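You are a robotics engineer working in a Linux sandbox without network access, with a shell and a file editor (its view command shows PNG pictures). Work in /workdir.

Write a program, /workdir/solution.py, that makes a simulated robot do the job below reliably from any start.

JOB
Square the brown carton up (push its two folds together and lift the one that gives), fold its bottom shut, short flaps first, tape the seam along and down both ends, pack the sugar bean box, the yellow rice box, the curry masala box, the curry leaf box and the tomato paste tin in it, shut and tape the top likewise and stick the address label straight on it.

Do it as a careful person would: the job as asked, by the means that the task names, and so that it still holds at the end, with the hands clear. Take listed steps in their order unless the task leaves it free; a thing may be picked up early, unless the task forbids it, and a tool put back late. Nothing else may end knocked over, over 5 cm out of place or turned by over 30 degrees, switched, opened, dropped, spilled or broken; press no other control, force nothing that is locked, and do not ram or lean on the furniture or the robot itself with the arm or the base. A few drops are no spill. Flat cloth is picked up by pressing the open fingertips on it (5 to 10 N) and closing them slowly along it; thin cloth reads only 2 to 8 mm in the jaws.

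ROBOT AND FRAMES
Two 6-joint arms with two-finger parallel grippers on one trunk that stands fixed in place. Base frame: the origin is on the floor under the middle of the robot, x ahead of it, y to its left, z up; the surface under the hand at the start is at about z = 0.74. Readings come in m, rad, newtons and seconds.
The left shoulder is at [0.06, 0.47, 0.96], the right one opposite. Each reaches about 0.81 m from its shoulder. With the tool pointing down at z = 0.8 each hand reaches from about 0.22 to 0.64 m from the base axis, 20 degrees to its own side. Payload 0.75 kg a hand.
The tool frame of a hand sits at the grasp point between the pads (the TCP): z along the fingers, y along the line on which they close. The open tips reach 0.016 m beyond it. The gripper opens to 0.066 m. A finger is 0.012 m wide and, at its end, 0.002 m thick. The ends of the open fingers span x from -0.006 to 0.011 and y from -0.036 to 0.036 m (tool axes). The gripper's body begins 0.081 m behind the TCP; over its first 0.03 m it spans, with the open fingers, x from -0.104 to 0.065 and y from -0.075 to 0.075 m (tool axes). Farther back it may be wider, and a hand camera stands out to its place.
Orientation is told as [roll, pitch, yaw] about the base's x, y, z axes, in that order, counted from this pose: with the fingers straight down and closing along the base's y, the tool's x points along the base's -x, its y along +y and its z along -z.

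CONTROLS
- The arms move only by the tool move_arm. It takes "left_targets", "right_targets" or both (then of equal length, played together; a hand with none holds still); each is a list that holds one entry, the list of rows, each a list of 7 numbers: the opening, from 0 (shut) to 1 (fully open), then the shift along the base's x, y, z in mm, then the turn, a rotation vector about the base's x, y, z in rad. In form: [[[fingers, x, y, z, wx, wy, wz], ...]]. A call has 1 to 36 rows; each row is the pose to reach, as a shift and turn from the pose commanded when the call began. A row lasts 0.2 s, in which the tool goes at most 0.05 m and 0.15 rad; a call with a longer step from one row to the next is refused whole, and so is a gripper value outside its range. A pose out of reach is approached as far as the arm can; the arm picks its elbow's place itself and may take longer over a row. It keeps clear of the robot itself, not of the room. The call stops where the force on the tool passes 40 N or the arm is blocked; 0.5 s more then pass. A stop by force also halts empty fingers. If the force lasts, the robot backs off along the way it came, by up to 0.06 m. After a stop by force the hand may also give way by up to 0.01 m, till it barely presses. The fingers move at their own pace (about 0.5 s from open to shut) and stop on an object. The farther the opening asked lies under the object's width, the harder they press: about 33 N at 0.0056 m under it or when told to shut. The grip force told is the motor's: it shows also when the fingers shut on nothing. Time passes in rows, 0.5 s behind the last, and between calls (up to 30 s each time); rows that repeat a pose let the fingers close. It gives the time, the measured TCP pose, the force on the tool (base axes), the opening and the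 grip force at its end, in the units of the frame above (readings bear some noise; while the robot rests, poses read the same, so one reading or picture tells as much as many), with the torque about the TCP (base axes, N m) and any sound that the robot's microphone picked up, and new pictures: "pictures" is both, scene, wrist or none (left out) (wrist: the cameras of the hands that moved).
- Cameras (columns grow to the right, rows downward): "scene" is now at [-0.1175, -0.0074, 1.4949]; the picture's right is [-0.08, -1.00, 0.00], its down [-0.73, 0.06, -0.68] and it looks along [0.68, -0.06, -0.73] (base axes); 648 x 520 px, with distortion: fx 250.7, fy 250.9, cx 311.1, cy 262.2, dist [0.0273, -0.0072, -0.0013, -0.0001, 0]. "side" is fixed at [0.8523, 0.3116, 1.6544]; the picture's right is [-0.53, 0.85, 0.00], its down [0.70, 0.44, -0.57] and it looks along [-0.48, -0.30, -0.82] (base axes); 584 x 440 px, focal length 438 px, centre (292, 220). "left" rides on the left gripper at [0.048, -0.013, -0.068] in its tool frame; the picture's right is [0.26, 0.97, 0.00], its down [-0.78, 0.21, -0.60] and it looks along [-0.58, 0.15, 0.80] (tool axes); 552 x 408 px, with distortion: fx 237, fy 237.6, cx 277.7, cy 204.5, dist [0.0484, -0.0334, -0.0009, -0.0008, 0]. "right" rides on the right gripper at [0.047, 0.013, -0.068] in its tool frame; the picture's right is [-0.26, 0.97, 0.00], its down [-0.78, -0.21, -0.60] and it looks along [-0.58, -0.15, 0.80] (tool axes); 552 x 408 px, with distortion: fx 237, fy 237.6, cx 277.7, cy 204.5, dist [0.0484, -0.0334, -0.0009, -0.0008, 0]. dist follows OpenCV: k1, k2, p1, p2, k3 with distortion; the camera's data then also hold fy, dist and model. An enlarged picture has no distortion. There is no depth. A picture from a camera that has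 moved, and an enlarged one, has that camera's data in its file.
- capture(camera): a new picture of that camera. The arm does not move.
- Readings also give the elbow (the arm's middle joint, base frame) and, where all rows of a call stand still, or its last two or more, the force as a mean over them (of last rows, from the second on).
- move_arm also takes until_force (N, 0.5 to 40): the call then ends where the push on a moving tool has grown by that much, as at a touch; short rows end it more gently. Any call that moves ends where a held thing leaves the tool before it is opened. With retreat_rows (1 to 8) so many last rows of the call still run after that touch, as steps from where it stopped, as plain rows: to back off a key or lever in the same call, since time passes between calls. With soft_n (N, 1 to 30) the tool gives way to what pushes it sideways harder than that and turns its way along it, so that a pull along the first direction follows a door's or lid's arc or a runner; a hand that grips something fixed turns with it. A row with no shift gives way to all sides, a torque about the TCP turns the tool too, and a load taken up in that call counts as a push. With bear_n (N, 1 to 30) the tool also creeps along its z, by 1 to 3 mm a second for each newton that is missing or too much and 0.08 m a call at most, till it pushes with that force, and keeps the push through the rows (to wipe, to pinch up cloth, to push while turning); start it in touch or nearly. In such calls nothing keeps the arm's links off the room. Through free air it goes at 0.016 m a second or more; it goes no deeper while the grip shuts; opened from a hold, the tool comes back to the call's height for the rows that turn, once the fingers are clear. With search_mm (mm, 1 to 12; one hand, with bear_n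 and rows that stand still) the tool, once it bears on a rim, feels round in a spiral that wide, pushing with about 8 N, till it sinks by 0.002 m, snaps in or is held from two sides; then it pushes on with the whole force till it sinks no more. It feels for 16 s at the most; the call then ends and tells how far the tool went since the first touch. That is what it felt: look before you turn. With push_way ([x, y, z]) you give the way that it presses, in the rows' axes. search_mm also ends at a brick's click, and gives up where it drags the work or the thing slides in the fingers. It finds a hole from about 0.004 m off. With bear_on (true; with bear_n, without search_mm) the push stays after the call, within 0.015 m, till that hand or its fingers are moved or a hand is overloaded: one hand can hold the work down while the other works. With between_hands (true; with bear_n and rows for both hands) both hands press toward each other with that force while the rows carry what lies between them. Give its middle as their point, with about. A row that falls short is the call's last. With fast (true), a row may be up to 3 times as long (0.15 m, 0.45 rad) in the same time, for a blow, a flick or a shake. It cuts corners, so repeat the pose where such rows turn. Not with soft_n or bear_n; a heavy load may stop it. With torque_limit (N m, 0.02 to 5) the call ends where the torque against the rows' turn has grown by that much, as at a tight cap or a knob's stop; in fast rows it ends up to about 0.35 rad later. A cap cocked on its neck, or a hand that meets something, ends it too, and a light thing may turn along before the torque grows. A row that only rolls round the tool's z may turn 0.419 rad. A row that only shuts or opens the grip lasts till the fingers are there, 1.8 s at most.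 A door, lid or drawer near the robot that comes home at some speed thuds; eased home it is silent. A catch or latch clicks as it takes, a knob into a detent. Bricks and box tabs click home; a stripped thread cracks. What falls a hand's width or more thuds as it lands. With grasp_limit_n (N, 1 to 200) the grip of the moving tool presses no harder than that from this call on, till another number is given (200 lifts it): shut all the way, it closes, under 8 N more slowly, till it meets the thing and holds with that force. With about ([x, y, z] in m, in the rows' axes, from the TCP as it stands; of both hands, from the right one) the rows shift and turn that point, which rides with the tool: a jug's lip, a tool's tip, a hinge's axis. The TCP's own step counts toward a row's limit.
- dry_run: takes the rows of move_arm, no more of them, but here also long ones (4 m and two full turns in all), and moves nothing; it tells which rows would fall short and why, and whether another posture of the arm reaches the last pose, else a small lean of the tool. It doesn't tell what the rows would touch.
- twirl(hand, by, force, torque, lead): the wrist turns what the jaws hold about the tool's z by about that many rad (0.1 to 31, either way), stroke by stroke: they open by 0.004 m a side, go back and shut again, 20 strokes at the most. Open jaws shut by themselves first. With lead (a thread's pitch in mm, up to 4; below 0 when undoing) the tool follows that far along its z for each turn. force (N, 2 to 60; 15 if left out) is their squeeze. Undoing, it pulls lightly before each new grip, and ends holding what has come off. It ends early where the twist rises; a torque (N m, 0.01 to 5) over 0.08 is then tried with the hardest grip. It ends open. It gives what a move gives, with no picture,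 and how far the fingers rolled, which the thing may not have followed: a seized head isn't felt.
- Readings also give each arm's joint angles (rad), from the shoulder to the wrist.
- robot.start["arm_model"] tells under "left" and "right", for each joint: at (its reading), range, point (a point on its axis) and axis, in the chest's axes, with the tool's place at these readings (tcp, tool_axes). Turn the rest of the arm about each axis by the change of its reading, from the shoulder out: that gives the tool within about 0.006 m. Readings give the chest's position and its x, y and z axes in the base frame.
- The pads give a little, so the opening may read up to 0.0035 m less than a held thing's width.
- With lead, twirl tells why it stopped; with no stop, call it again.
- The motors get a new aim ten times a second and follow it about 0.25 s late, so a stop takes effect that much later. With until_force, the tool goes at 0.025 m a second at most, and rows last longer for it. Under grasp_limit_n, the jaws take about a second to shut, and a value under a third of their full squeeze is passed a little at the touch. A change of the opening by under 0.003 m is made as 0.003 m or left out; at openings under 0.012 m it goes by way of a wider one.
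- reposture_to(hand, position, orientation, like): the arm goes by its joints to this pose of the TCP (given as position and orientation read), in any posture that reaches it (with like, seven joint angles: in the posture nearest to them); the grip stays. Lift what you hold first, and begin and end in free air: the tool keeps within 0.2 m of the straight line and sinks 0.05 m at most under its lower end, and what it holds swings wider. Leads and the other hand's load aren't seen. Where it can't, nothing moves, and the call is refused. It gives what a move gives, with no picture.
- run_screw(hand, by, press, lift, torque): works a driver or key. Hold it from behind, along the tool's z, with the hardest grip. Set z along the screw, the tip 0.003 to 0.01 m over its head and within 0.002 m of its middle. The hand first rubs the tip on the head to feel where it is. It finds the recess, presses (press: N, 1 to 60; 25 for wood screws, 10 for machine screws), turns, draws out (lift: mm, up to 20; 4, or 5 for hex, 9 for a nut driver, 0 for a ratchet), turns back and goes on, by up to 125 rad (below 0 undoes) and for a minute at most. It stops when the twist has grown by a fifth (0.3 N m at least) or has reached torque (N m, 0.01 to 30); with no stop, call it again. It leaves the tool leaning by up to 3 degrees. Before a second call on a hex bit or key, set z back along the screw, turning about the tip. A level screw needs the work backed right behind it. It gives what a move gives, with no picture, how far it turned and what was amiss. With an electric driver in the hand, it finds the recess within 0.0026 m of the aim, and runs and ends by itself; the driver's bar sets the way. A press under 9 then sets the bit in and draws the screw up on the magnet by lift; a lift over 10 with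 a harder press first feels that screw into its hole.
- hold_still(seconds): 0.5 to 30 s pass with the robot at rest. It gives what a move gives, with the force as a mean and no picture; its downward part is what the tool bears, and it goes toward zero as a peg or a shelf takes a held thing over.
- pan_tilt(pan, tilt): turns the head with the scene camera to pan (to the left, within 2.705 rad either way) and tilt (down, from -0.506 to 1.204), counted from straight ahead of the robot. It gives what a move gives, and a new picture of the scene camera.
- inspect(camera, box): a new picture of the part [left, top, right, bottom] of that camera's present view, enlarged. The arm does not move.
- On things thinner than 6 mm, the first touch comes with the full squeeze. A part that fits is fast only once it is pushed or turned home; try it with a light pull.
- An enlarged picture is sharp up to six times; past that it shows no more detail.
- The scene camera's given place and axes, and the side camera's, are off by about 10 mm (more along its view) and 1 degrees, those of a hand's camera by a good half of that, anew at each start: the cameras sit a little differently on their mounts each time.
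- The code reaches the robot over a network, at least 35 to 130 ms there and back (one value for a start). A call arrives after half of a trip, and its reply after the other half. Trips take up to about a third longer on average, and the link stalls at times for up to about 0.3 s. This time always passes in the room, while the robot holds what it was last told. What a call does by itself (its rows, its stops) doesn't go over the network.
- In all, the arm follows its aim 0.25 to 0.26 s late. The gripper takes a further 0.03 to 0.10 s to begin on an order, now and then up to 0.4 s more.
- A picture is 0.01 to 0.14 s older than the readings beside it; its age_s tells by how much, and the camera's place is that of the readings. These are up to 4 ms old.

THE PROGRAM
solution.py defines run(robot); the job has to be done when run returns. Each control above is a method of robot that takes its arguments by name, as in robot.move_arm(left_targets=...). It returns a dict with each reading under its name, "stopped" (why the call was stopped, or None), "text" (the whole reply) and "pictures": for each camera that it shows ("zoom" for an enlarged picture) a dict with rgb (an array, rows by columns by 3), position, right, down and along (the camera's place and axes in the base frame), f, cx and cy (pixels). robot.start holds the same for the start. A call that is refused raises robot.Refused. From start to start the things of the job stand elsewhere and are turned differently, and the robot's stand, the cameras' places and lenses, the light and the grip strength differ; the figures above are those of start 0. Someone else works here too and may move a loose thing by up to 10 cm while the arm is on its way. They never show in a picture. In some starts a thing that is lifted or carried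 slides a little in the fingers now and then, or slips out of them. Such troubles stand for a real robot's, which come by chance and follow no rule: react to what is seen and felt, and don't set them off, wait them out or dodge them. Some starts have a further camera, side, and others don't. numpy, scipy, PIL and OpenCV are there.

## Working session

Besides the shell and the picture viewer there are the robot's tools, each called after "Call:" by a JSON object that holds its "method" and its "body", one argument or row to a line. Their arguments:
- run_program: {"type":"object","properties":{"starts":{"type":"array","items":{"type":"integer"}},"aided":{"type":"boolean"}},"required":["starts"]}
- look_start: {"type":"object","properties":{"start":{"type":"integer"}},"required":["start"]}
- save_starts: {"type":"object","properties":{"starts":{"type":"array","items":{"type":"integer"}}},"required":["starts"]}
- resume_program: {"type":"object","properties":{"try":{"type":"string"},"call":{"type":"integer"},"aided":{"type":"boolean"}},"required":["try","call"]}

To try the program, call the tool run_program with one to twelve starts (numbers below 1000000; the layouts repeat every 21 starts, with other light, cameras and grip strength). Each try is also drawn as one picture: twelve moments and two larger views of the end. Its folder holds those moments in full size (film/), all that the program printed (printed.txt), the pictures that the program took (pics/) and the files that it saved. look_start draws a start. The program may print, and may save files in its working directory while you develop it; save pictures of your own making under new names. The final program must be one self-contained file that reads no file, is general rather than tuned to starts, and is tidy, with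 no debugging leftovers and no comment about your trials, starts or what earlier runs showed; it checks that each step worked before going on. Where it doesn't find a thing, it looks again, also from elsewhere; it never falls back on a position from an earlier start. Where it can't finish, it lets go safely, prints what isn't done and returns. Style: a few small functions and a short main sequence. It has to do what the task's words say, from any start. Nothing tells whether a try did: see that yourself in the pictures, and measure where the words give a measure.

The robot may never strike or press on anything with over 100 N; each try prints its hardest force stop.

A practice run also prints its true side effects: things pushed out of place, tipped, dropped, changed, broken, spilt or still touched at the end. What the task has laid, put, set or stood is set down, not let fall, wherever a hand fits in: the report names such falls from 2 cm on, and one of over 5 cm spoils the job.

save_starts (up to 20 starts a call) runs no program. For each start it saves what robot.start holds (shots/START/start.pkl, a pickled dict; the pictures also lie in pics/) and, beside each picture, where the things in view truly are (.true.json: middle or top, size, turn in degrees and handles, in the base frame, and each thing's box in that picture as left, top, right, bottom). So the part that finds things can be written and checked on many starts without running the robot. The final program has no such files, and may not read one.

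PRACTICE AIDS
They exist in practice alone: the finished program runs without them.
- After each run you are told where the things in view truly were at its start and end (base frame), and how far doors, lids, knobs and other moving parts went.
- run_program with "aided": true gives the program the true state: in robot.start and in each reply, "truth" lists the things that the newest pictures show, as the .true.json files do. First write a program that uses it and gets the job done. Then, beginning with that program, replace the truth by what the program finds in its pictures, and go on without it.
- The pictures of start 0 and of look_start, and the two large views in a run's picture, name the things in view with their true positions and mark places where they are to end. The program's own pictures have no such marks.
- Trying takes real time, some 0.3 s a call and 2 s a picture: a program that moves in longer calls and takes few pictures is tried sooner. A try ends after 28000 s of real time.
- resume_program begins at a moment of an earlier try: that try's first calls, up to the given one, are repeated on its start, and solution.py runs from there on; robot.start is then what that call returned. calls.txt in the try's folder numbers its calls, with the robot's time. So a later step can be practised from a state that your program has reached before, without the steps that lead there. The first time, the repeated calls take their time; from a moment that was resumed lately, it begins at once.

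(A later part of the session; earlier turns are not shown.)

```bash
cd /workdir && cat src/d_erect.py
```

```text
# ---------------------------------------------------------------- squaring up

TWIST = 70
WORKING_YAW = np.radians(90 + TWIST)


def nail(arm, at, u, lean=16):
    """The pose that sets the edge of the shut fingertips against a fold of the lying carton."""
    n = np.cross(Z, u)
    return by_tip(at, facing(rot(n, arm.side * lean) @ -Z, n, arm.side * u), 0.011)


def nail_of(p, R):
    return p + R @ vec(0.011, 0, TIP)


def at_fold(arm, pose, out, up, lean=16):
    """The nail pose so far beyond one fold of the flat carton, and above the table."""
    return nail(arm, on_table([vec(arm.side * (0.205 + out), -0.02, up)], pose)[0], heading(pose[2]), lean)


def plan_squaring(rig, bench, pose):
    """Where to slide the flat carton so that both hands have room at its folds, and which goods are then in the way."""
    hands = [at_fold(arm, vec(0, 0, 0), *place) for arm, *place in (
        (rig.right, 0.012, 0), (rig.left, 0.012, 0), (rig.left, -0.017, 0.012, 25), (rig.left, -0.045, 0.027, 33))]
    hands = np.concatenate([p - TABLE * Z + hand_points(0) @ R.T for p, R in hands])
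    hands, sheet = hands[hands[:, 2] < 0.09], lattice((-0.205, 0.205), (-0.137, 0.137), (0.005, 0.005), step=0.025)
    limit = max(on_table([sheet], pose)[0][:, 0].max(), 0.53)
    fixed = np.array([*on_table(FEEDER, bench.label), *on_table(GUN, bench.gun.pose)])
    in_working_place = {thing for thing, at in bench.goods.items() if clearance(filling(thing, at), WORKING_PLACE) < 0}

    def judge(goal):
        way = [on_table([sheet], pose + t * (goal - pose))[0] for t in (0.3, 0.6, 1) if (goal != pose).any()]
        points = np.concatenate(on_table([hands], goal) + way)
        goods = {thing for thing, at in bench.goods.items() if clearance(points, solid(thing.size, at)[None]) < 0.004}
        ahead = 0.205 * np.cos(goal[2])
        cost = (sum(1 + thing.round for thing in goods - in_working_place) + 4 * moved(pose, goal, 0.2) + 0.2 * bool(way)
                - 300 * min(clearance(points, fixed), 0.01) + 100 * max(points[:, 0].max() - limit, 0) * bool(way)
                + 100 * max(0.35 - goal[0] - ahead, 0) + 50 * max(0.31 - goal[0] + ahead, 0))
        return cost, goal, goods | in_working_place

    shifts = itertools.product(np.arange(-2, 5) * 0.02, np.arange(-2, 7) * 0.02, np.radians(range(-15, 16, 5)))
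    return min((judge(pose + shift) for shift in shifts), key=lambda plan: plan[0])[1:]


def make_room(job):
    """Move the goods that are in the way, and slide the flat carton under the fingertips to where it can be squared."""
    rig, bench = job.rig, job.bench
    bench.look()
    pose = locate_flat(job.eyes)[0]
    goal, goods = plan_squaring(rig, bench, pose)
    log('room', pose, goal - pose, [thing.name for thing in goods])  #D
    needed = [solid((0.41, 0.27, 0.1), pose), solid((0.52, 0.28, 0.1), goal), *WORKING_PLACE]
    for thing in filter(goods.__contains__, GOODS):
        rig.retry(lambda: bench.set_aside(thing, flat(pose), needed), tries=4)
    if moved(pose, goal, 0.2) > 0.005:
        ways = {arm: [at_fold(arm, at, -0.07, up) for at, up in ((pose, 0.04), (pose, 0.004), (goal, 0.004), (goal, 0.05))]
                for arm in rig.arms}
        for arm in rig.arms:
            rig.reach(arm, ways[arm], 0, height=0.95)
        if not still_flat(job.eyes, pose):
            raise Failed('the carton has been moved')
        rig.move({arm: way[1:2] for arm, way in ways.items()}, speed=0.04); rig.show('press')  #D
        rig.move({arm: way[1:] for arm, way in ways.items()}, speed=0.04)
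        rig.park()
    job.carton = locate_flat(job.eyes, goal)[0]
    log('slid', job.carton - goal); rig.ang()  #D
    if moved(job.carton, goal, 0.2) > 0.025:
        raise Failed('the flat carton did not get to its place')


def reach_folds(job):
    """Set the fingertips on the table beside the two folds of the flat carton."""
    rig, pose = job.rig, job.carton
    for arm in rig.arms:
        rig.reach(arm, [at_fold(arm, pose, 0.009, up) for up in (0.07, 0)], 0, height=0.95)
    if not still_flat(job.eyes, pose):
        raise Failed('the carton has been moved')
    for up, speed in ((0.012, 0.06), (0.001, 0.03)):
        rig.move({arm: [at_fold(arm, pose, 0.009, up)] for arm in rig.arms}, speed=speed)
    rig.show('down')  #D
    if any(arm.lag(-Z) > 0.006 for arm in rig.arms):
        raise Failed('the fingers did not get down beside the folds')


def push_folds(rig, u, push, higher):
    """Press the folds together, each just where its two layers meet: the left hand stands and the right one pushes.

    The hands move one way only, since their joints' friction spoils small steps to and fro."""
    left, right = rig.arms
    stop, level = left.p + 0.005 * u, right.p[2] + 0.0066 + higher
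    rig.move({left: [(left.aim_p + 0.005 * u,)],
              right: [(right.p + 0.018 * Z + 0.002 * u,), (right.p + (0.0105 + higher) * Z,)]}, speed=0.03)
    for _ in range(14):
        log(round(left.lag(u), 4), round(right.lag(-u), 4), np.round([(left.p - stop) @ u, left.p[2] - stop[2], right.p[2] - level], 4), left.force, right.force)  #D
        missing, above = push - right.lag(-u), max(right.p[2] - level, 0) * (right.lag(-u) < 0.004)
        if missing < 0.001:
            return
        step = 0.0005 if above > 0.0015 else min(missing + 0.001, 0.006)
        rig.move({left: [(left.aim_p + max((stop - left.p) @ u, 0) * u,)], right: [(right.aim_p - step * u - above * Z,)]}, speed=0.03)
        if left.p[2] > stop[2] + 0.004 or right.p[2] > level + 0.006:
            break
    ease_off(rig, u)
    raise Failed('the fingers slid over the folds')


def ease_off(rig, u):
    rig.move({arm: [(arm.p + 0.006 * arm.side * u + 0.002 * Z,)] for arm in rig.arms}, speed=0.05)


def raise_fold(rig, u):
    """Lift the right fold and bend the walls past square, so that they spring back to it."""
    left, right = rig.arms
    stop, fold = nail_of(left.aim_p, left.aim_R), nail_of(right.p, right.R)
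    back, push, span = left.lag(u), right.lag(-u), norm(left.p - right.p)

    def slope(degrees):
        return u * np.cos(np.radians(degrees)) + Z * np.sin(np.radians(degrees))

    def pushing(d):
        slide = np.interp(d, (25, 85), (0, 0.05)) * u
        ease = np.interp(d, (15, 40), (0, 1)) * ((0.003 - back) * u + 0.001 * Z) + np.interp(d, (25, 85), (0, 0.032)) * slope(d)
        press = np.interp(d, (15, 40, 70, 85, 135), (push, 0.005, 0.006, 0.009, 0.008))
        corner = WIDTH * (slope(d) - slope(2)) - press * slope(np.interp(d, (0, 60, 85, 135), (0, 30, 75, 120)))
        return {left: nail(left, stop + slide + ease, u, np.interp(d, (15, 85), (16, 33))), right: nail(right, fold + slide + corner, u)}

    def bend(arms, angles, speed=0.06):
        rig.move({arm: [pushing(d)[arm] for d in angles] for arm in arms}, speed=speed, spin=0.4)

    if DBG.get('trial'):  #D
        bend(rig.arms, (6, 10, 15), speed=0.02); rig.call('capture', camera='scene')  #D
        log('TRIAL', DBG['trial'], round(span - norm(left.p - right.p), 4), (rig.truth('left wall') or {}).get('now')); bend(rig.arms, (10, 4)); return ease_off(rig, u)  #D
    bend(rig.arms, (6, 10, 15, 22), speed=0.02)
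    rig.show(f'22: {span - norm(left.p - right.p):.4f}'); rig.snap(); rig.ang()  #D
    if not 0.003 < span - norm(left.p - right.p) < 0.014:
        bend(rig.arms, (12, 4))
        ease_off(rig, u)
        raise Failed('the carton did not open')
    bend(rig.arms, np.linspace(30, 87, 8))
    rig.show('87'); rig.snap(); rig.ang()  #D
    rig.shift(left, 0.08 * Z - 0.09 * u)
    rig.park(left)
    bend([right], np.linspace(94, 135, 6))
    rig.show('135', right); rig.snap(); rig.ang()  #D
    rig.call('hold_still', seconds=12)
    bend([right], np.linspace(128, 100, 4))
    rig.shift(right, 0.06 * Z + 0.03 * u, speed=0.08)
    rig.park(right)


def square_up(job):
    pushes = iter(((0.018, 0), (0.021, 0.0015), (0.021, -0.0015), (0.021, 0), (0.023, 0.001)))

    def attempt():
        make_room(job)
        reach_folds(job)
        push_folds(job.rig, heading(job.carton[2]), *next(pushes))
        raise_fold(job.rig, heading(job.carton[2]))

    job.rig.retry(attempt, tries=5)
    job.see(tube, near=job.carton - 0.04 * heading(job.carton[2]))


def let_go(rig, arm):
    """Open the fingers and draw them up off a flap."""
    rig.go(arm, grip=0.5, hold=2)
    rig.go(arm, arm.aim_p + 0.06 * Z, tool(-Z, arm.aim_R[:, 1]), speed=0.08)
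    rig.park(arm)


def stand_up(job):
    """Pinch the short bottom flaps of the lying carton, stand it on its top flaps and turn it to the working place."""
    rig, (left, right) = job.rig, job.rig.arms
    job.see(tube)
    centre, yaw = vec(*job.carton[:2], TABLE), job.carton[2]
    u, n = heading(yaw), heading(yaw + np.pi / 2)
    stand = vec(np.clip(centre[0] - 0.07, 0.285, 0.345), SPOT[1] + 0.02, TABLE)

    def carried(arm, share, clear, twist=0):
        Q = rot(Z, (-90 - np.degrees(yaw)) * share + twist) @ rot(u, -90 * share)
        middle = centre + (stand - centre) * share + (SPOT - stand) * twist / TWIST
        up = clear + 0.136 * np.sin(share * np.pi / 2) + 0.0885 * np.cos(share * np.pi / 2)
        return middle + up * Z + Q @ (arm.side * u * (LENGTH + CARD) / 2 - 0.114 * n + height * Z), Q @ R

    for pitch, height in ((33, 0.035), (26, 0.035), (20, 0.03), (14, 0.025), (8, 0.02)):
        R = facing(rot(u, -pitch) @ n, u)
        steps = [(0, 0)] + [(share, 0.055 - 0.04 * share) for share in np.linspace(0, 1, 7)] + [(1, 0)]
        way = {arm: [(carried(arm, 0, 0)[0] - 0.06 * R[:, 2], R)] + [carried(arm, *step) for step in steps] for arm in rig.arms}
        twist = [carried(left, 1, 0, degrees) for degrees in np.linspace(0, TWIST, 10)]
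        if min(left.posture(way[left] + twist)[1], right.posture(way[right])[1]) > 0.1:
            break
    log('pitch', pitch, round(left.posture(way[left] + twist)[1], 2), round(right.posture(way[right])[1], 2))  #D
    rig.reach(left, way[left] + twist, 0.6)
    rig.reach(right, way[right], 0.6)
    rig.pinch({arm: way[arm][1:2] for arm in rig.arms}, CARD)
    rig.move({arm: way[arm][2:] for arm in rig.arms}, speed=0.1, spin=0.5)
    rig.show('stood')  #D
    let_go(rig, right)
    rig.move({left: twist}, speed=0.1, spin=0.5)
    let_go(rig, left)
    job.carton = vec(*SPOT[:2], WORKING_YAW)


# ---------------------------------------------------------------- folding

RIMS = {upturned: 0.186, closing: 0.1025}


class Flap:
    """A flap of the standing carton: a point of its hinge, the outward way, and the tool's axes for each of its angles."""

    def __init__(self, hinge, out, axes, rest=0):
        self.hinge, self.out, self.axes, self.rest = hinge, out, axes, rest

    def pose(self, degrees, off=0.005):
        c, s, r = *heading(np.radians(degrees))[:2], np.interp(degrees, (55, 100), (0.07, 0.045))
        return by_tip(self.hinge + r * (c * Z - s * self.out) + off * (c * self.out + s * Z), self.axes(degrees), 0)

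    def arc(self, first, last, count):
        return [self.pose(degrees) for degrees in np.linspace(first, last, count)]


def fold(rig, flaps, angle, seconds=0):
    """Fold flaps in, each with the shut fingers of one hand, and hold them."""
    ways = {arm: [flap.pose(flap.rest, 0.03)] + flap.arc(flap.rest, angle, 12) for arm, flap in flaps.items()}
    for arm, way in ways.items():
        rig.reach(arm, way, 0, height=flaps[arm].hinge[2] + 0.13)
    rig.move(ways, speed=0.08)
    rig.snap(); rig.ang('held'); rig.show('', *flaps)  #D
    if seconds:
        rig.call('hold_still', seconds=seconds)


def release(rig, flaps, angle):
    rig.move({arm: flap.arc(angle, 30, 6) + [(flap.pose(0)[0] + 0.04 * Z,)] for arm, flap in flaps.items()}, speed=0.1)


def far_flap(box, across=0.0):
    def axes(angle):
        lean = np.interp(angle, (0, 45, 90), (0.2, 0.33, 0.25)) * box.m - np.interp(angle, (0, 15, 45), (0.35, 0.3, 0)) * box.w
        return facing(-Z - lean, box.w, -box.m)

    return Flap(box.at(-LENGTH / 2, across, -0.004), -box.m, axes)


def long_flap(box, arm, along=0.0, rest=0):
    out = -arm.side * box.w
    return Flap(box.at(along) + WIDTH / 2 * out, out, lambda _: facing(-Z - 0.8 * out, box.m, out), rest)


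def fold_short(job):
    """Bend both short bottom flaps far in, so that they spring back to level."""
    rig = job.rig
    job.see(upturned, (0, 0), (70, 0))
    box = Box(job.carton, RIMS[upturned])
    near = Flap(box.at(LENGTH / 2, 0, -0.004), box.m,
                lambda angle: facing(-Z - np.interp(angle, (60, 130), (0.5, 0.1)) * box.m, box.w, box.m))
    flaps = {rig.left: near, rig.right: far_flap(box)}
    fold(rig, flaps, 162, 8)
    release(rig, flaps, 162)
    rig.park()
    if job.see(upturned, (95, 0), (45, 0))[0] < 75:
        raise Failed('the short flaps sprang back')


def hold_shut(rig, box):
    """Press both long flaps down near the near end, with one open finger of the left hand on each."""
    p, R = by_tip(box.at(0.08), facing(-Z - 0.3 * box.m, box.w, box.m), 0)
    rig.reach(rig.left, [(p + 0.08 * Z, R), (p, R)], 1.0, height=p[2] + 0.09)
    rig.go(rig.left, p - 0.014 * Z, speed=0.05)
    rig.show('hold', rig.left)  #D
    if not 0.008 < rig.left.lag(-Z) < 0.024:
        raise Failed('the long flaps did not come to lie flat')


def fold_long(job, shape):
    """Crease both long flaps down over the short ones, and hold them shut."""
    rig = job.rig
    job.see(shape, (95, 0), (95, 55))
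    flaps = {arm: long_flap(Box(job.carton, RIMS[shape]), arm) for arm in rig.arms}
    fold(rig, flaps, 93, 8)
    release(rig, flaps, 93)
    rig.park()
    if job.see(shape, (95, 55), (95, 15))[1] < 35:
        raise Failed('the long flaps sprang back')
    hold_shut(rig, Box(job.carton, RIMS[shape]))


def fold_top(job):
    """Shut the packed carton. The goods leave only the far flap room to be bent far in, so one hand always holds."""
    rig, (left, right) = job.rig, job.rig.arms
    splay = job.see(opened, (-35, -35))[::-1]
    box = Box(job.carton, RIMS[closing])
    far = far_flap(box, 0.015)
    near = Flap(box.at(LENGTH / 2, 0.028, -0.004), box.m,
                lambda angle: facing(-Z - np.interp(angle, (40, 90), (0.5, 0.2)) * box.m - 0.18 * box.w, box.m, -box.w))
    flaps = {arm: long_flap(box, arm, -0.02, rest) for arm, rest in zip(rig.arms, splay)}
    fold(rig, {left: near, right: far}, 95)
    rig.shift(left, -0.024 * Z, speed=0.04)
    rig.move({right: far.arc(105, 162, 6)}, speed=0.08)
    rig.snap(); rig.ang('far'); rig.show()  #D
    rig.call('hold_still', seconds=8)
    release(rig, {right: far}, 162)
    fold(rig, {right: flaps[right]}, 93)
    rig.shift(right, -0.014 * Z, speed=0.04)
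    rig.snap(); rig.ang('right'); rig.show()  #D
    rig.shift(left, 0.12 * Z, speed=0.1)
    fold(rig, {left: flaps[left]}, 96, 8)
    release(rig, {left: flaps[left]}, 96)
    hold_shut(rig, box)
    rig.snap(); rig.ang('shut')  #D
    rig.shift(right, 0.08 * Z - 0.06 * box.w, speed=0.1)
    rig.park(right)
```

```bash
cd /workdir && cat src/e_tape.py src/f_turn.py src/i_main.py src/z_dbg.py
```

```text
# ---------------------------------------------------------------- taping

ROLLER = vec(0.232, -0.036, 0.003)
GUN_WIDTH = 0.022
CARRY = vec(0.2, -0.45, 2.3, 0, 0.5, -2.6)
ON_FAR_WALL = ((-0.016, -0.046, 3), (0.014, -0.046, 3), (0.014, -0.012, 3), (0.011, 0.001, 5), (0.013, 0.007, 8),
               (0.03, -0.003, 10), (0.08, -0.006, 10))
ON_SEAM = ((0.16, -0.006, 15), (0.23, -0.006, 25))
ROUND_EDGE = ((0.255, -0.004, 25), (0.27, -0.004, 30), (0.274, -0.008, 45), (0.266, -0.016, 58), (0.248, -0.016, 58))
ON_NEAR_WALL = ((0.229, -0.018, 58), (0.229, -0.035, 58), (0.229, -0.058, 57))
CUTTING = ((0.23, -0.058, 50), (0.231, -0.058, 44), (0.234, -0.058, 38), (0.238, -0.058, 32), (0.29, -0.045, 35), (0.31, 0.03, 50))


class Held:
    """A thing in a hand, with its origin and axes in the tool's."""

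    def tool_pose(self, origin, axes):
        R = axes @ self.axes.T
        return origin - R @ self.origin, R


class Gun(Held):
    """The tape gun, for the right hand. Its axes: along the handle, towards the roll, and up as it lies."""

    def __init__(self, rig, eyes):
        self.rig, self.eyes, self.arm = rig, eyes, rig.right
        self.pose = self.home = None

    def seek(self):
        """Find the gun; its home is where someone else last put it."""
        pose = self.eyes.seek('tape gun', find_gun, 0.3, [vec(0.42, -0.36, TABLE)], PLACES)
        if self.home is None or moved(self.pose, pose, 0.05) > 0.025:
            self.home = pose
        self.pose = pose

    @staticmethod
    def roomy(pose):
        """The pose, moved ahead if the leaning hand would have no room between the gun and the robot's stand."""
        return pose + (0.335 - pose[0]) * heading(pose[2]) if pose[0] < 0.32 else pose

    def slide(self, goal):
        """Pinch the handle from above and slide the gun along the table."""
        if moved(self.pose, goal, 0) > 0.01:
            start, end = ((vec(*pose[:2], TABLE + GUN_LEVEL), about_z(pose[2]) @ DOWN) for pose in (self.pose, goal))
            self.rig.reach(self.arm, [(start[0] + 0.06 * Z, start[1]), start, end], 0.8, height=1.0)
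            self.rig.pinch({self.arm: [start]}, GUN_WIDTH)
            self.rig.go(self.arm, *end, speed=0.04)
            let_go(self.rig, self.arm)
            self.pose = goal
            self.seek()
            self.rig.thing('gun')  #D

    def upright(self, box, along, up, lean):
        """The tool pose for a place of the roller, counted from the far end of the seam, and a lean of the handle."""
        axes = rot(box.w, -lean) @ np.column_stack([-Z, -box.m, -box.w])
        return self.tool_pose(box.at(along - 0.122, 0, up + 0.0025) - axes @ ROLLER, axes)

    def lying(self, pose):
        """The hand's pose on the lying gun, and a posture above it from which the wrist can turn the gun upright."""
        origin, axes = vec(*pose[:2], TABLE + GUN_LEVEL), about_z(pose[2])
        for tilt in (0, 3, -3, 6, -6, 9, -9, 12, -12):
            p, R = self.tool_pose(origin, rot(axes[:, 0], tilt) @ axes)
            q, margin = self.arm.posture([(p + 0.05 * Z, R), (p, R)], lambda q: q[3] + q[5] < 0)
            if margin > 0.07:
                return p, R, q
        raise Failed('the tape gun is out of reach')

    def take(self):
        """Grip the handle leaning, so that it comes to rest against the palm."""
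        rig, arm = self.rig, self.arm
        self.seek()
        self.slide(self.roomy(self.pose))
        self.axes = tool(rot(Y, -44) @ -Z, -Y).T
        self.origin = self.axes @ vec(-0.04, 0, 0.006)
        p, R, q = self.lying(self.pose)
        rig.go(arm, grip=0.8)
        rig.assume(arm, CARRY)
        rig.assume(arm, q)
        rig.go(arm, p, R, speed=0.08, free=True)
        seen, support = track_gun(self.eyes.scene(vec(*self.pose[:2], TABLE) + 0.06 * heading(self.pose[2]), 0.2), self.pose)
        log('gun at hand', self.pose, seen, round(support, 2)); rig.thing('gun')  #D
        if support < 0.3 or moved(self.pose, seen, 0.05) > 0.015:
            raise Failed('the tape gun has been moved')
        rig.pinch({arm: [(p, R)]}, GUN_WIDTH)
        arm.load = (4.0, self.origin + self.axes @ vec(0.11, 0.005, 0))
        rig.shift(arm, 0.05 * Z, speed=0.06)
        rig.sweep(arm, CARRY)
        self.origin, self.axes = rot(Y, -5) @ self.origin, rot(Y, -5) @ self.axes
        if not arm.holds(GUN_WIDTH):
            raise Failed('the tape gun slipped')

    def measure(self):
        """See how the gun has settled in the fingers; gives how much of its outline was found."""
        arm = self.arm

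        def held(x):
            return turn(x[3:]) @ self.origin + x[:3], turn(x[3:]) @ self.axes

        def shape(x):
            origin, axes = held(x)
            return [arm.p + (origin + part @ axes.T) @ arm.R.T for part in GUN_RED]

        view = self.eyes.scene(np.concatenate(shape(np.zeros(6))).mean(0), 0.2)
        x, support = fit([view], [view.colour(*RED, value=0.15)], shape, np.zeros(6), vec(0.004, 0.002, 0.004, 0.01, 0.1, 0.01),
                         (0.025, 0.012, 0.006, 0.004))
        dbg_gun(self, view, shape(x), held(x), x, support)  #D
        self.origin, self.axes = held(x)
        return support

    def put_back(self):
        rig, arm, place = self.rig, self.arm, self.roomy(self.home)
        p, R, q = self.lying(place)
        rig.sweep(arm, CARRY)
        rig.sweep(arm, q)
        rig.go(arm, p + 0.012 * Z, speed=0.06, free=True)
        rig.settle(arm)
        rig.go(arm, p - 0.003 * Z, speed=0.03)
        arm.load, self.pose = NO_LOAD, place
        rig.go(arm, p)
        rig.snap(); rig.thing('gun'); rig.show('down', arm)  #D
        rig.go(arm, grip=0.8, hold=2)
        rig.shift(arm, 0.06 * Z, speed=0.08)
        rig.park(arm)
        self.seek()
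        self.slide(self.home)


def roll(gun, box, points):
    """Take the roller through points; gives the sounds heard on the way."""
    rig = gun.rig
    rig.sounds = ''
    for point in points:
        rig.move({gun.arm: [gun.upright(box, *point)]}, speed=0.04, spin=0.4, hold=1)
        dbg_roll(gun, box, point)  #D
    return rig.sounds


def start_tape(rig, box, gun):
    """Roll the tape up the far wall and onto the seam, while the left hand holds the flaps."""
    p, R = gun.upright(box, -0.04, -0.046, 3)
    rig.sweep(gun.arm, joints_for(gun.arm.side, vec(p[0] - 0.05, p[1] - 0.17, max(p[2] + 0.04, 1.08)), R))
    gun.measure()
    rig.go(gun.arm, *gun.upright(box, -0.04, -0.046, 3), speed=0.1, free=True)
    rig.settle(gun.arm)
    if gun.measure() < 0.3:
        raise Failed('the tape gun does not sit right in the hand')
    heard = roll(gun, box, ON_FAR_WALL)
    if 'rip' not in heard or 'snap' in heard:
        raise Failed('the tape did not take hold')


def finish_tape(rig, box, gun):
    """Roll the tape along the seam and down the near wall and cut it; the left hand makes way and pins the carton."""
    left = rig.left
    pin, R = by_tip(box.at(-0.03, 0.058, 0.0025), facing(-Z - 0.4 * box.w - 0.1 * box.m, box.m, box.w), 0)
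    rig.shift(left, 0.05 * Z, speed=0.06)
    rig.shift(left, 0.2 * box.w + 0.04 * Z)
    rig.glide(left, pin + 0.06 * Z + 0.17 * box.w + 0.08 * box.m, R)
    heard = roll(gun, box, ON_SEAM)
    rig.go(left, pin + 0.03 * Z, free=True)
    rig.go(left, pin - 0.016 * Z, speed=0.05)
    heard += roll(gun, box, ROUND_EDGE)
    roll(gun, box, ON_NEAR_WALL + CUTTING)
    if 'rip' not in heard or 'snap' in heard:
        raise Failed('the tape tore')


def leave_seam(rig, box, gun):
    """Lift both hands off the carton and bring the gun round to its side."""
    left, right = rig.arms
    roller = right.aim_p + right.aim_R @ (gun.origin + gun.axes @ ROLLER)
    rise = np.clip(box.top[2] + 0.09 - roller[2], 0, 0.09)
    rig.move({left: [(left.aim_p + 0.06 * Z,)], right: [(right.aim_p + rise * Z,)]}, speed=0.08)
    rig.park(left)
    rig.go(right, vec(0.36, -0.28, 1.17), gun.upright(box, 0, 0, 3)[1])


def tape_shows(view, box, end):
    """Whether the wall at one end of the seam (1 near, -1 far) has the tape's stronger colour well down."""
    def saturation(down, *across):
        points = [box.at(end * (LENGTH + CARD) / 2, side * a, -down) for a in across for side in (1, -1)]
        return np.median(sample(view.saturation, view.project(vec(*points))))

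    log('tape', end, [round(float(saturation(d, 0.004, 0.012) - saturation(d, 0.05, 0.06)), 2) for d in (0.005, 0.015, 0.025, 0.035, 0.045, 0.055, 0.065)]); dbg_wall(view, box, end)  #D
    return all(saturation(down, 0.004, 0.012) > saturation(down, 0.05, 0.06) + 0.06 for down in (0.015, 0.03))


def check_tape(job, shape):
    if job.see(shape, (90, 90), (90, 55))[1] < 75:
        raise Failed('the tape does not hold the flaps')
    box = Box(job.carton, RIMS[shape])
    dbg_tape(job, shape)  #D
    far = job.eyes.glance(job.rig.right, box.at(-LENGTH / 2, 0, -0.025), 0.6 * box.m + 0.3 * box.w - 0.8 * Z, 0.2)
    if not tape_shows(job.eyes.scene(box.top, 0.2), box, 1) & tape_shows(far, box, -1):
        raise Failed('the tape does not run down both ends')


def tape_shut(job, shape):
    """Tape the seam that faces up."""
    rig, gun = job.rig, job.gun
    if rig.parked(rig.left):
        fold_long(job, shape)
    box = Box(job.carton, RIMS[shape])
    rig.retry(gun.take, rig.right)
    try:
        start_tape(rig, box, gun)
        finish_tape(rig, box, gun)
    finally:
        with contextlib.suppress(Failed):
            leave_seam(rig, box, gun)
        if rig.right.holds(GUN_WIDTH):
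            gun.put_back()
    check_tape(job, shape)


# ---------------------------------------------------------------- turning over

END_POSE = vec(0.405, -0.035, np.radians(170))
PACKING_POSE = vec(0.39, -0.034, WORKING_YAW)


def tip_on_end(job):
    """Hold the upturned carton between the fingertips by its long walls and roll it onto its far end."""
    rig = job.rig
    job.see(upturned, (90, 90))
    box, press = Box(job.carton, 0), 0.0

    def holding(arm, degrees, clear, gap=0.0):
        t, (x, y, yaw) = np.radians(degrees), box.pose + (END_POSE - box.pose) * degrees / 90
        Q = about_z(yaw - box.pose[2]) @ rot(box.w, degrees)
        middle = vec(x, y, TABLE + clear + 0.136 * np.cos(t) + 0.1235 * np.sin(t))
        tip = middle + Q @ (0.03 * box.m + 0.015 * Z - arm.side * (WIDTH / 2 + CARD + gap - press) * box.w)
        return by_tip(tip, Q @ facing(arm.side * box.w, box.m))

    def carry(*steps, **options):
        """Move both hands; gives how hard they then squeeze."""
        rig.move({arm: [holding(arm, *step) for step in steps] for arm in rig.arms}, **options)
        log('squeeze', round(press, 4), [round(float(arm.lag(arm.side * box.w)), 4) for arm in rig.arms], rig.left.force, rig.right.force)  #D
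        return np.mean([arm.lag(arm.side * box.w) for arm in rig.arms])

    steps = [(0, 0.01)] + [(degrees, 0.012) for degrees in range(10, 91, 10)] + [(90, 0)]
    for arm in rig.arms:
        rig.reach(arm, [holding(arm, *step) for step in [(0, 0.03, 0.03), (0, 0)] + steps], 1.0, height=1.02)
    carry((0, 0, 0.012), speed=0.05, free=True)
    rig.settle(*rig.arms)
    while (squeeze := carry((0, 0), speed=0.03)) < 0.008:
        press += min(0.0095 - squeeze, 0.006)
        if press > 0.025:
            raise Failed('the carton is not between the hands')
    for part in (steps[:4], steps[4:7], steps[7:]):
        press += np.clip(0.009 - carry(*part, speed=0.1, spin=0.5), -0.002, 0.003)
        rig.snap(); rig.ang()  #D
    carry((90, 0, press + 0.025), (90, 0.1, press + 0.04), speed=0.08)
    rig.park()
    job.carton = END_POSE


def set_upright(job):
    """Pinch the long top flaps of the carton that stands on end, roll it onto its bottom and bend those flaps outwards."""
    rig = job.rig
    job.see(on_end)
    box = Box(job.carton, 0)

    def holding(arm, degrees, clear, splay):
        t, (x, y, yaw) = np.radians(degrees), box.pose + (PACKING_POSE - box.pose) * degrees / 90
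        Q, out = about_z(yaw - box.pose[2]) @ rot(box.w, degrees), rot(Z, arm.side * splay)
        middle = vec(x, y, TABLE + clear + 0.1235 * np.cos(t) + 0.055 * np.sin(t))
        hinge = 0.0512 * box.m - arm.side * (WIDTH + CARD) / 2 * box.w + 0.028 * Z
        return middle + Q @ (hinge + out @ (0.063 * box.m)), Q @ out @ facing(-box.m - 0.22 * Z, box.w)

    def carry(steps, speed=0.08):
        rig.move({arm: [holding(arm, *step) for step in steps] for arm in rig.arms}, speed=speed, spin=0.5)
        rig.snap(); rig.ang(); rig.show()  #D

    rolling = [(degrees, 0.01, min(8 + degrees / 3, 28)) for degrees in range(0, 91, 15)] + [(90, 0, 28)]
    splaying = [(90, 0, splay) for splay in np.linspace(37, 65, 4)]
    for arm in rig.arms:
        p, R = holding(arm, 0, 0, 0)
        rig.reach(arm, [(p - 0.05 * R[:, 2], R), (p, R)] + [holding(arm, *step) for step in rolling + splaying], 0.6)
    rig.pinch({arm: [holding(arm, 0, 0, 0)] for arm in rig.arms}, CARD)
    carry(rolling, speed=0.1)
    carry(splaying)
    rig.call('hold_still', seconds=8)
    carry([(90, 0, 50), (90, 0, 35)])
    rig.move({arm: [(None, None, 0.5)] * 3 + [(arm.aim_p - 0.06 * arm.aim_R[:, 2],)] for arm in rig.arms}, speed=0.08)
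    rig.park()
    job.carton = PACKING_POSE


# ---------------------------------------------------------------- the job

def get_ready(job):
    job.rig.park()
    calibrate(job.rig, job.eyes)
    job.gun = Gun(job.rig, job.eyes)
    job.bench = Bench(job.rig, job.eyes, job.gun)


STEPS = (('finding the carton', get_ready, 2),
         ('squaring the carton up', square_up, 1),
         ('standing it up', stand_up, 3),
         ('folding the short bottom flaps', fold_short, 3),
         ('shutting and taping the bottom', lambda job: tape_shut(job, upturned), 3),
         ('tipping the carton on end', tip_on_end, 3),
         ('setting it upright', set_upright, 3),
         ('packing the goods', pack, 1),
         ('shutting the top', fold_top, 2),
         ('taping the top', lambda job: tape_shut(job, closing), 3),
         ('sticking the label on', stick_label, 1))


def run(robot):
    job = Job(robot)
    for done, (_, step, tries) in enumerate(STEPS):
        try:
            job.rig.retry(lambda: step(job), tries=tries)
        except Failed as trouble:
            with contextlib.suppress(Failed, robot.Refused):
                job.rig.withdraw()
            print(f'Stopped: {trouble}. Not done:', ', '.join(name for name, _, _ in STEPS[done:]))
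            return
    print('The carton is packed, taped and labelled.')


# ---- development helpers
import pickle, os, traceback, time
np.set_printoptions(precision=4, suppress=True, linewidth=200)
_log=open('log.txt','w',buffering=1); DBG={}; CUR=[None]
def log(*a): print(*a,file=_log)
Rig0=Rig
class Rig(Rig0):
    n=0; t=0
    def note(s,r):
        s.last=r; s.t=r.get('t',s.t); CUR[0]=s
        if r.get('stopped'): log(f'[{s.n}]  STOP',r['stopped'][:130])
        extra=[l for l in r['text'].split('\n') if not l.startswith(('left_','right_','t:','chest','head','left joints','right joints','stop')) and 'times; it' not in l and l and l!='taken' and not re.fullmatch(r'heard: rip(, rip)*',l)]
        if extra and s.n: log(f'[{s.n}]  text:',str(extra).replace('out of reach, approached as far as the arm can','')[:200])
        return Rig0.note(s,r)
    def call(s,name,**kw):
        s.n+=1
        try: return Rig0.call(s,name,**kw)
        except s.robot.Refused as e: s.n-=1; log(f'[{s.n}] REFUSED',name,str(e)[:150]); raise
    def trouble(s,e): log(f'[{s.n}] TROUBLE',str(e)[:110],*[f'{t.name}:{t.lineno}' for t in traceback.extract_tb(e.__traceback__)[1:] if t.name not in('<lambda>','retry','move','play','go')]); s.show(); s.call('capture',camera='scene'); s.ang()
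    def show(s,tag='',*hs):
        for h in hs or s.arms:
            log(f'[{s.n}] {tag} {h.name[0]} p{np.round(h.p,3)} dp{np.round((h.p-h.aim_p)*1000).astype(int)} dR{np.round(np.degrees(rotvec(h.R@h.aim_R.T)),1)} f{np.round(h.force).astype(int)} w{h.width} q{np.round(h.q,1)}')
    def snap(s,cam='scene'):
        if SNAP: return s.call('capture',camera=cam)
    def ang(s,tag=''):
        sh=lambda n:''.join(w[0] if w!='back' else 'k' for w in n.split()[2:])
        if s.last.get('truth'): log(f'[{s.n}]',tag,' '.join(sorted(f"{sh(t['name'])}={t['now']:.0f}" for t in s.last.get('truth',[]) if 'now' in t)),*[(t['centre'],t['yaw'],t['tilt']) for t in s.last.get('truth',[]) if t['name']=='brown carton'])
    def truth(s,name): return next((t for t in s.last.get('truth') or [] if name in t['name']),None)
    def thing(s,name):
        t=s.truth(name)
        if t: log(f'[{s.n}]',name,[t.get(k) for k in ('centre','yaw','tilt')])
    def keep(s,view,tag,**kw):
        d={k:v for k,v in view.__dict__.items() if k not in('hue','saturation','value','robot')}; d['rgb']=np.uint8(d['rgb'].round())
        pickle.dump(dict(view=d,white=JOB[0].eyes.white,truth=s.last.get('truth'),**kw),open(f'v{s.n:03d}_{tag}.pkl','wb'))
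JOB=[None]; THINGS={t.name:t for t in (*GOODS,HANDLE,LABEL)}
def save(job,done):
    class P(pickle.Pickler):
        def persistent_id(s,o):
            if o is job.rig.robot: return ('robot',)
            if o is job.rig.last or isinstance(o,np.ndarray) and o.size>1e5: return ('none',)
            if isinstance(o,Thing): return ('thing',o.name)
            if isinstance(o,type) and globals().get(o.__name__) is o: return ('cls',o.__name__)
    with open(f'ck{job.rig.n}.pkl','wb') as f: P(f).dump((job,done))
    log('checkpoint',job.rig.n,STEPS[done][0],round(job.rig.t),f'cpu {time.process_time():.0f}')
def load(robot,ck):
    class U(pickle.Unpickler):
        def persistent_load(s,i): return robot if i[0]=='robot' else None if i[0]=='none' else THINGS[i[1]] if i[0]=='thing' else globals()[i[1]]
    job,done=U(open('/workdir/runs/'+ck+'.pkl','rb')).load(); job.rig.note(robot.start)
    for a in job.rig.arms: a.shoulder=SHOULDER*[1,a.side,1]
    return job,done
def draw(v,name,parts=None,mask=None):
    im=np.clip(v.rgb*1.2,0,255).astype(np.uint8)[...,::-1].copy()
    if mask is not None: cv2.drawContours(im,cv2.findContours(np.uint8(mask),cv2.RETR_LIST,cv2.CHAIN_APPROX_NONE)[0],-1,(0,255,0),1)
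    if parts is not None:
        for p in v.project(outline(v,parts)[0]@np.concatenate(parts)): cv2.circle(im,tuple(int(a) for a in p),1,(255,0,255),-1)
    cv2.imwrite(f'{name}{CUR[0].n:03d}.png',im)
def unfold(v,box,W=.0005):
    a=np.arange(-.09,.09,W); ims=[]
    for kind,r in (('top',np.arange(-.122,.122,W)),('near',np.arange(0,-.1,-W))):
        A,B=np.meshgrid(a,r)
        P=box.top-A[...,None]*box.w+(B[...,None]*box.m+.0025*Z if kind=='top' else (B[...,None]+.0025)*Z+.122*box.m)
        im=np.clip(sample(v.rgb,v.project(P))*1.5,0,255).astype(np.uint8)[...,::-1].copy()
        for k in range(0,len(r),int(round(.01/W))): im[k,:8]=255
        im[0]=(0,255,0); ims.append(im)
    return np.vstack(ims)
def dbg_fit(view,shape,x,score,start):
    draw(view,'fit',shape(x)); CUR[0].keep(view,'box',x=x,shape=shape.__name__); log('see',shape.__name__,x[:2].round(4),np.degrees(x[2:]).round(1),round(score,2),start if any(start) else '')
def dbg_gun(g,view,parts,held,x,support):
    draw(view,'gun',parts); a=g.arm; g.rig.keep(view,'gun',p=a.p,R=a.R,origin=g.origin,axes=g.axes); log('gun',(x[:3]*1000).round(1),np.degrees(x[3:]).round(1),round(support,2))
def dbg_roll(gun,box,pt):
    B=np.array([box.m,box.w,Z]); r=gun.arm
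    log(' ',gun.rig.n,pt,(B@(r.p+r.R@(gun.origin+gun.axes@ROLLER)-box.at(pt[0]-.122,0,pt[1]+.0025))*1000).round(),(B@r.force).round(),'r'*gun.rig.last['text'].count('rip'+'')if 0 else 'r'*' '.join(re.findall('heard.*',gun.rig.last['text'])).count('rip'))
def dbg_tape(job,shape):
    box=Box(job.carton,RIMS[shape]); v=job.eyes.scene(box.top,.2); job.rig.keep(v,'tape',x=job.carton,rim=RIMS[shape]); cv2.imwrite(f'tape{job.rig.n:03d}.png',unfold(v,box))
def dbg_wall(v,box,end):
    A,B=np.meshgrid(np.arange(-.09,.09,.001),np.arange(.02,-.11,-.001)); P=box.top-end*A[...,None]*box.w+np.minimum(B,0)[...,None]*Z+end*(.122-np.maximum(B,0))[...,None]*box.m
    im=sample(v.rgb,v.project(P)); im=np.clip(im*130/np.median(im[30:100]),0,255).astype(np.uint8)[...,::-1].copy(); im[20::10,:6]=255; im[20,::3]=(0,255,0); cv2.imwrite(f'wall{CUR[0].n:03d}{"nf"[end<0]}.png',im)
def dbg_held(rig,arm,thing,held=None):
    if held is not None: DBG['held']=held.mean(0)
    if SNAP and rig.robot.start.get('truth'):
        v=JOB[0].eyes.hand(arm); rig.keep(v,'held',name=thing.name,p=arm.p,R=arm.R,held=DBG['held']); t=rig.truth(thing.name)
        if t: log('   in hand',(((vec(*t['centre'])-arm.p)@arm.R-DBG['held'])*1000).round(),t['yaw'],t['tilt'],arm.width)
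def dbg_packed(job):
    rig=job.rig; rig.call('capture',camera='scene'); box=Box(job.carton,FLOOR)
    log(*[(t['name'][:12],((vec(*t['centre'])-box.top)@np.c_[box.m,box.w,Z]).round(3),t['yaw'],t['tilt']) for t in rig.last.get('truth') or [] if t['name'] in [g.name for g in GOODS]])
def dbg_label(job,box,pose):
    log('label at',None if pose is None else (((vec(*pose[:2],0)-box.top)@np.c_[box.m,box.w]).round(4),round(np.degrees(wrap(pose[2]-box.pose[2],np.pi)),1)),round(getattr(LABEL,'dbg',0),2)); job.rig.thing('label'); dbg_tape(job,closing)
def go(robot,ck=None,until=99):
    if isinstance(ck,dict): ck=min(ck,key=lambda k:abs(ck[k]-robot.start['t']))
    job,done=load(robot,ck) if ck else (Job(robot),-1); JOB[0]=job
    for k,(name,step,tries) in enumerate(STEPS):
        if done<k<=until:
            try: job.rig.retry(lambda:step(job),tries=tries)
            except Failed as e:
                log('FAILED',name,e); print('FAILED',name,e); return job
            save(job,k)
    log('DONE'); return job
def trials(job,plan):
    rig=job.rig; make_room(job)
    for push,higher in plan:
        DBG['trial']=(push,higher)
        try:
            reach_folds(job); push_folds(rig,heading(job.carton[2]),push,higher); raise_fold(rig,heading(job.carton[2]))
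        except Failed as e: log('TRIAL',push,higher,'failed',str(e)[:80])
        rig.move({a:[(a.aim_p+.08*Z,)] for a in rig.arms}); job.carton=locate_flat(job.eyes,job.carton)[0]; rig.ang()
    DBG['trial']=None; rig.park()
```

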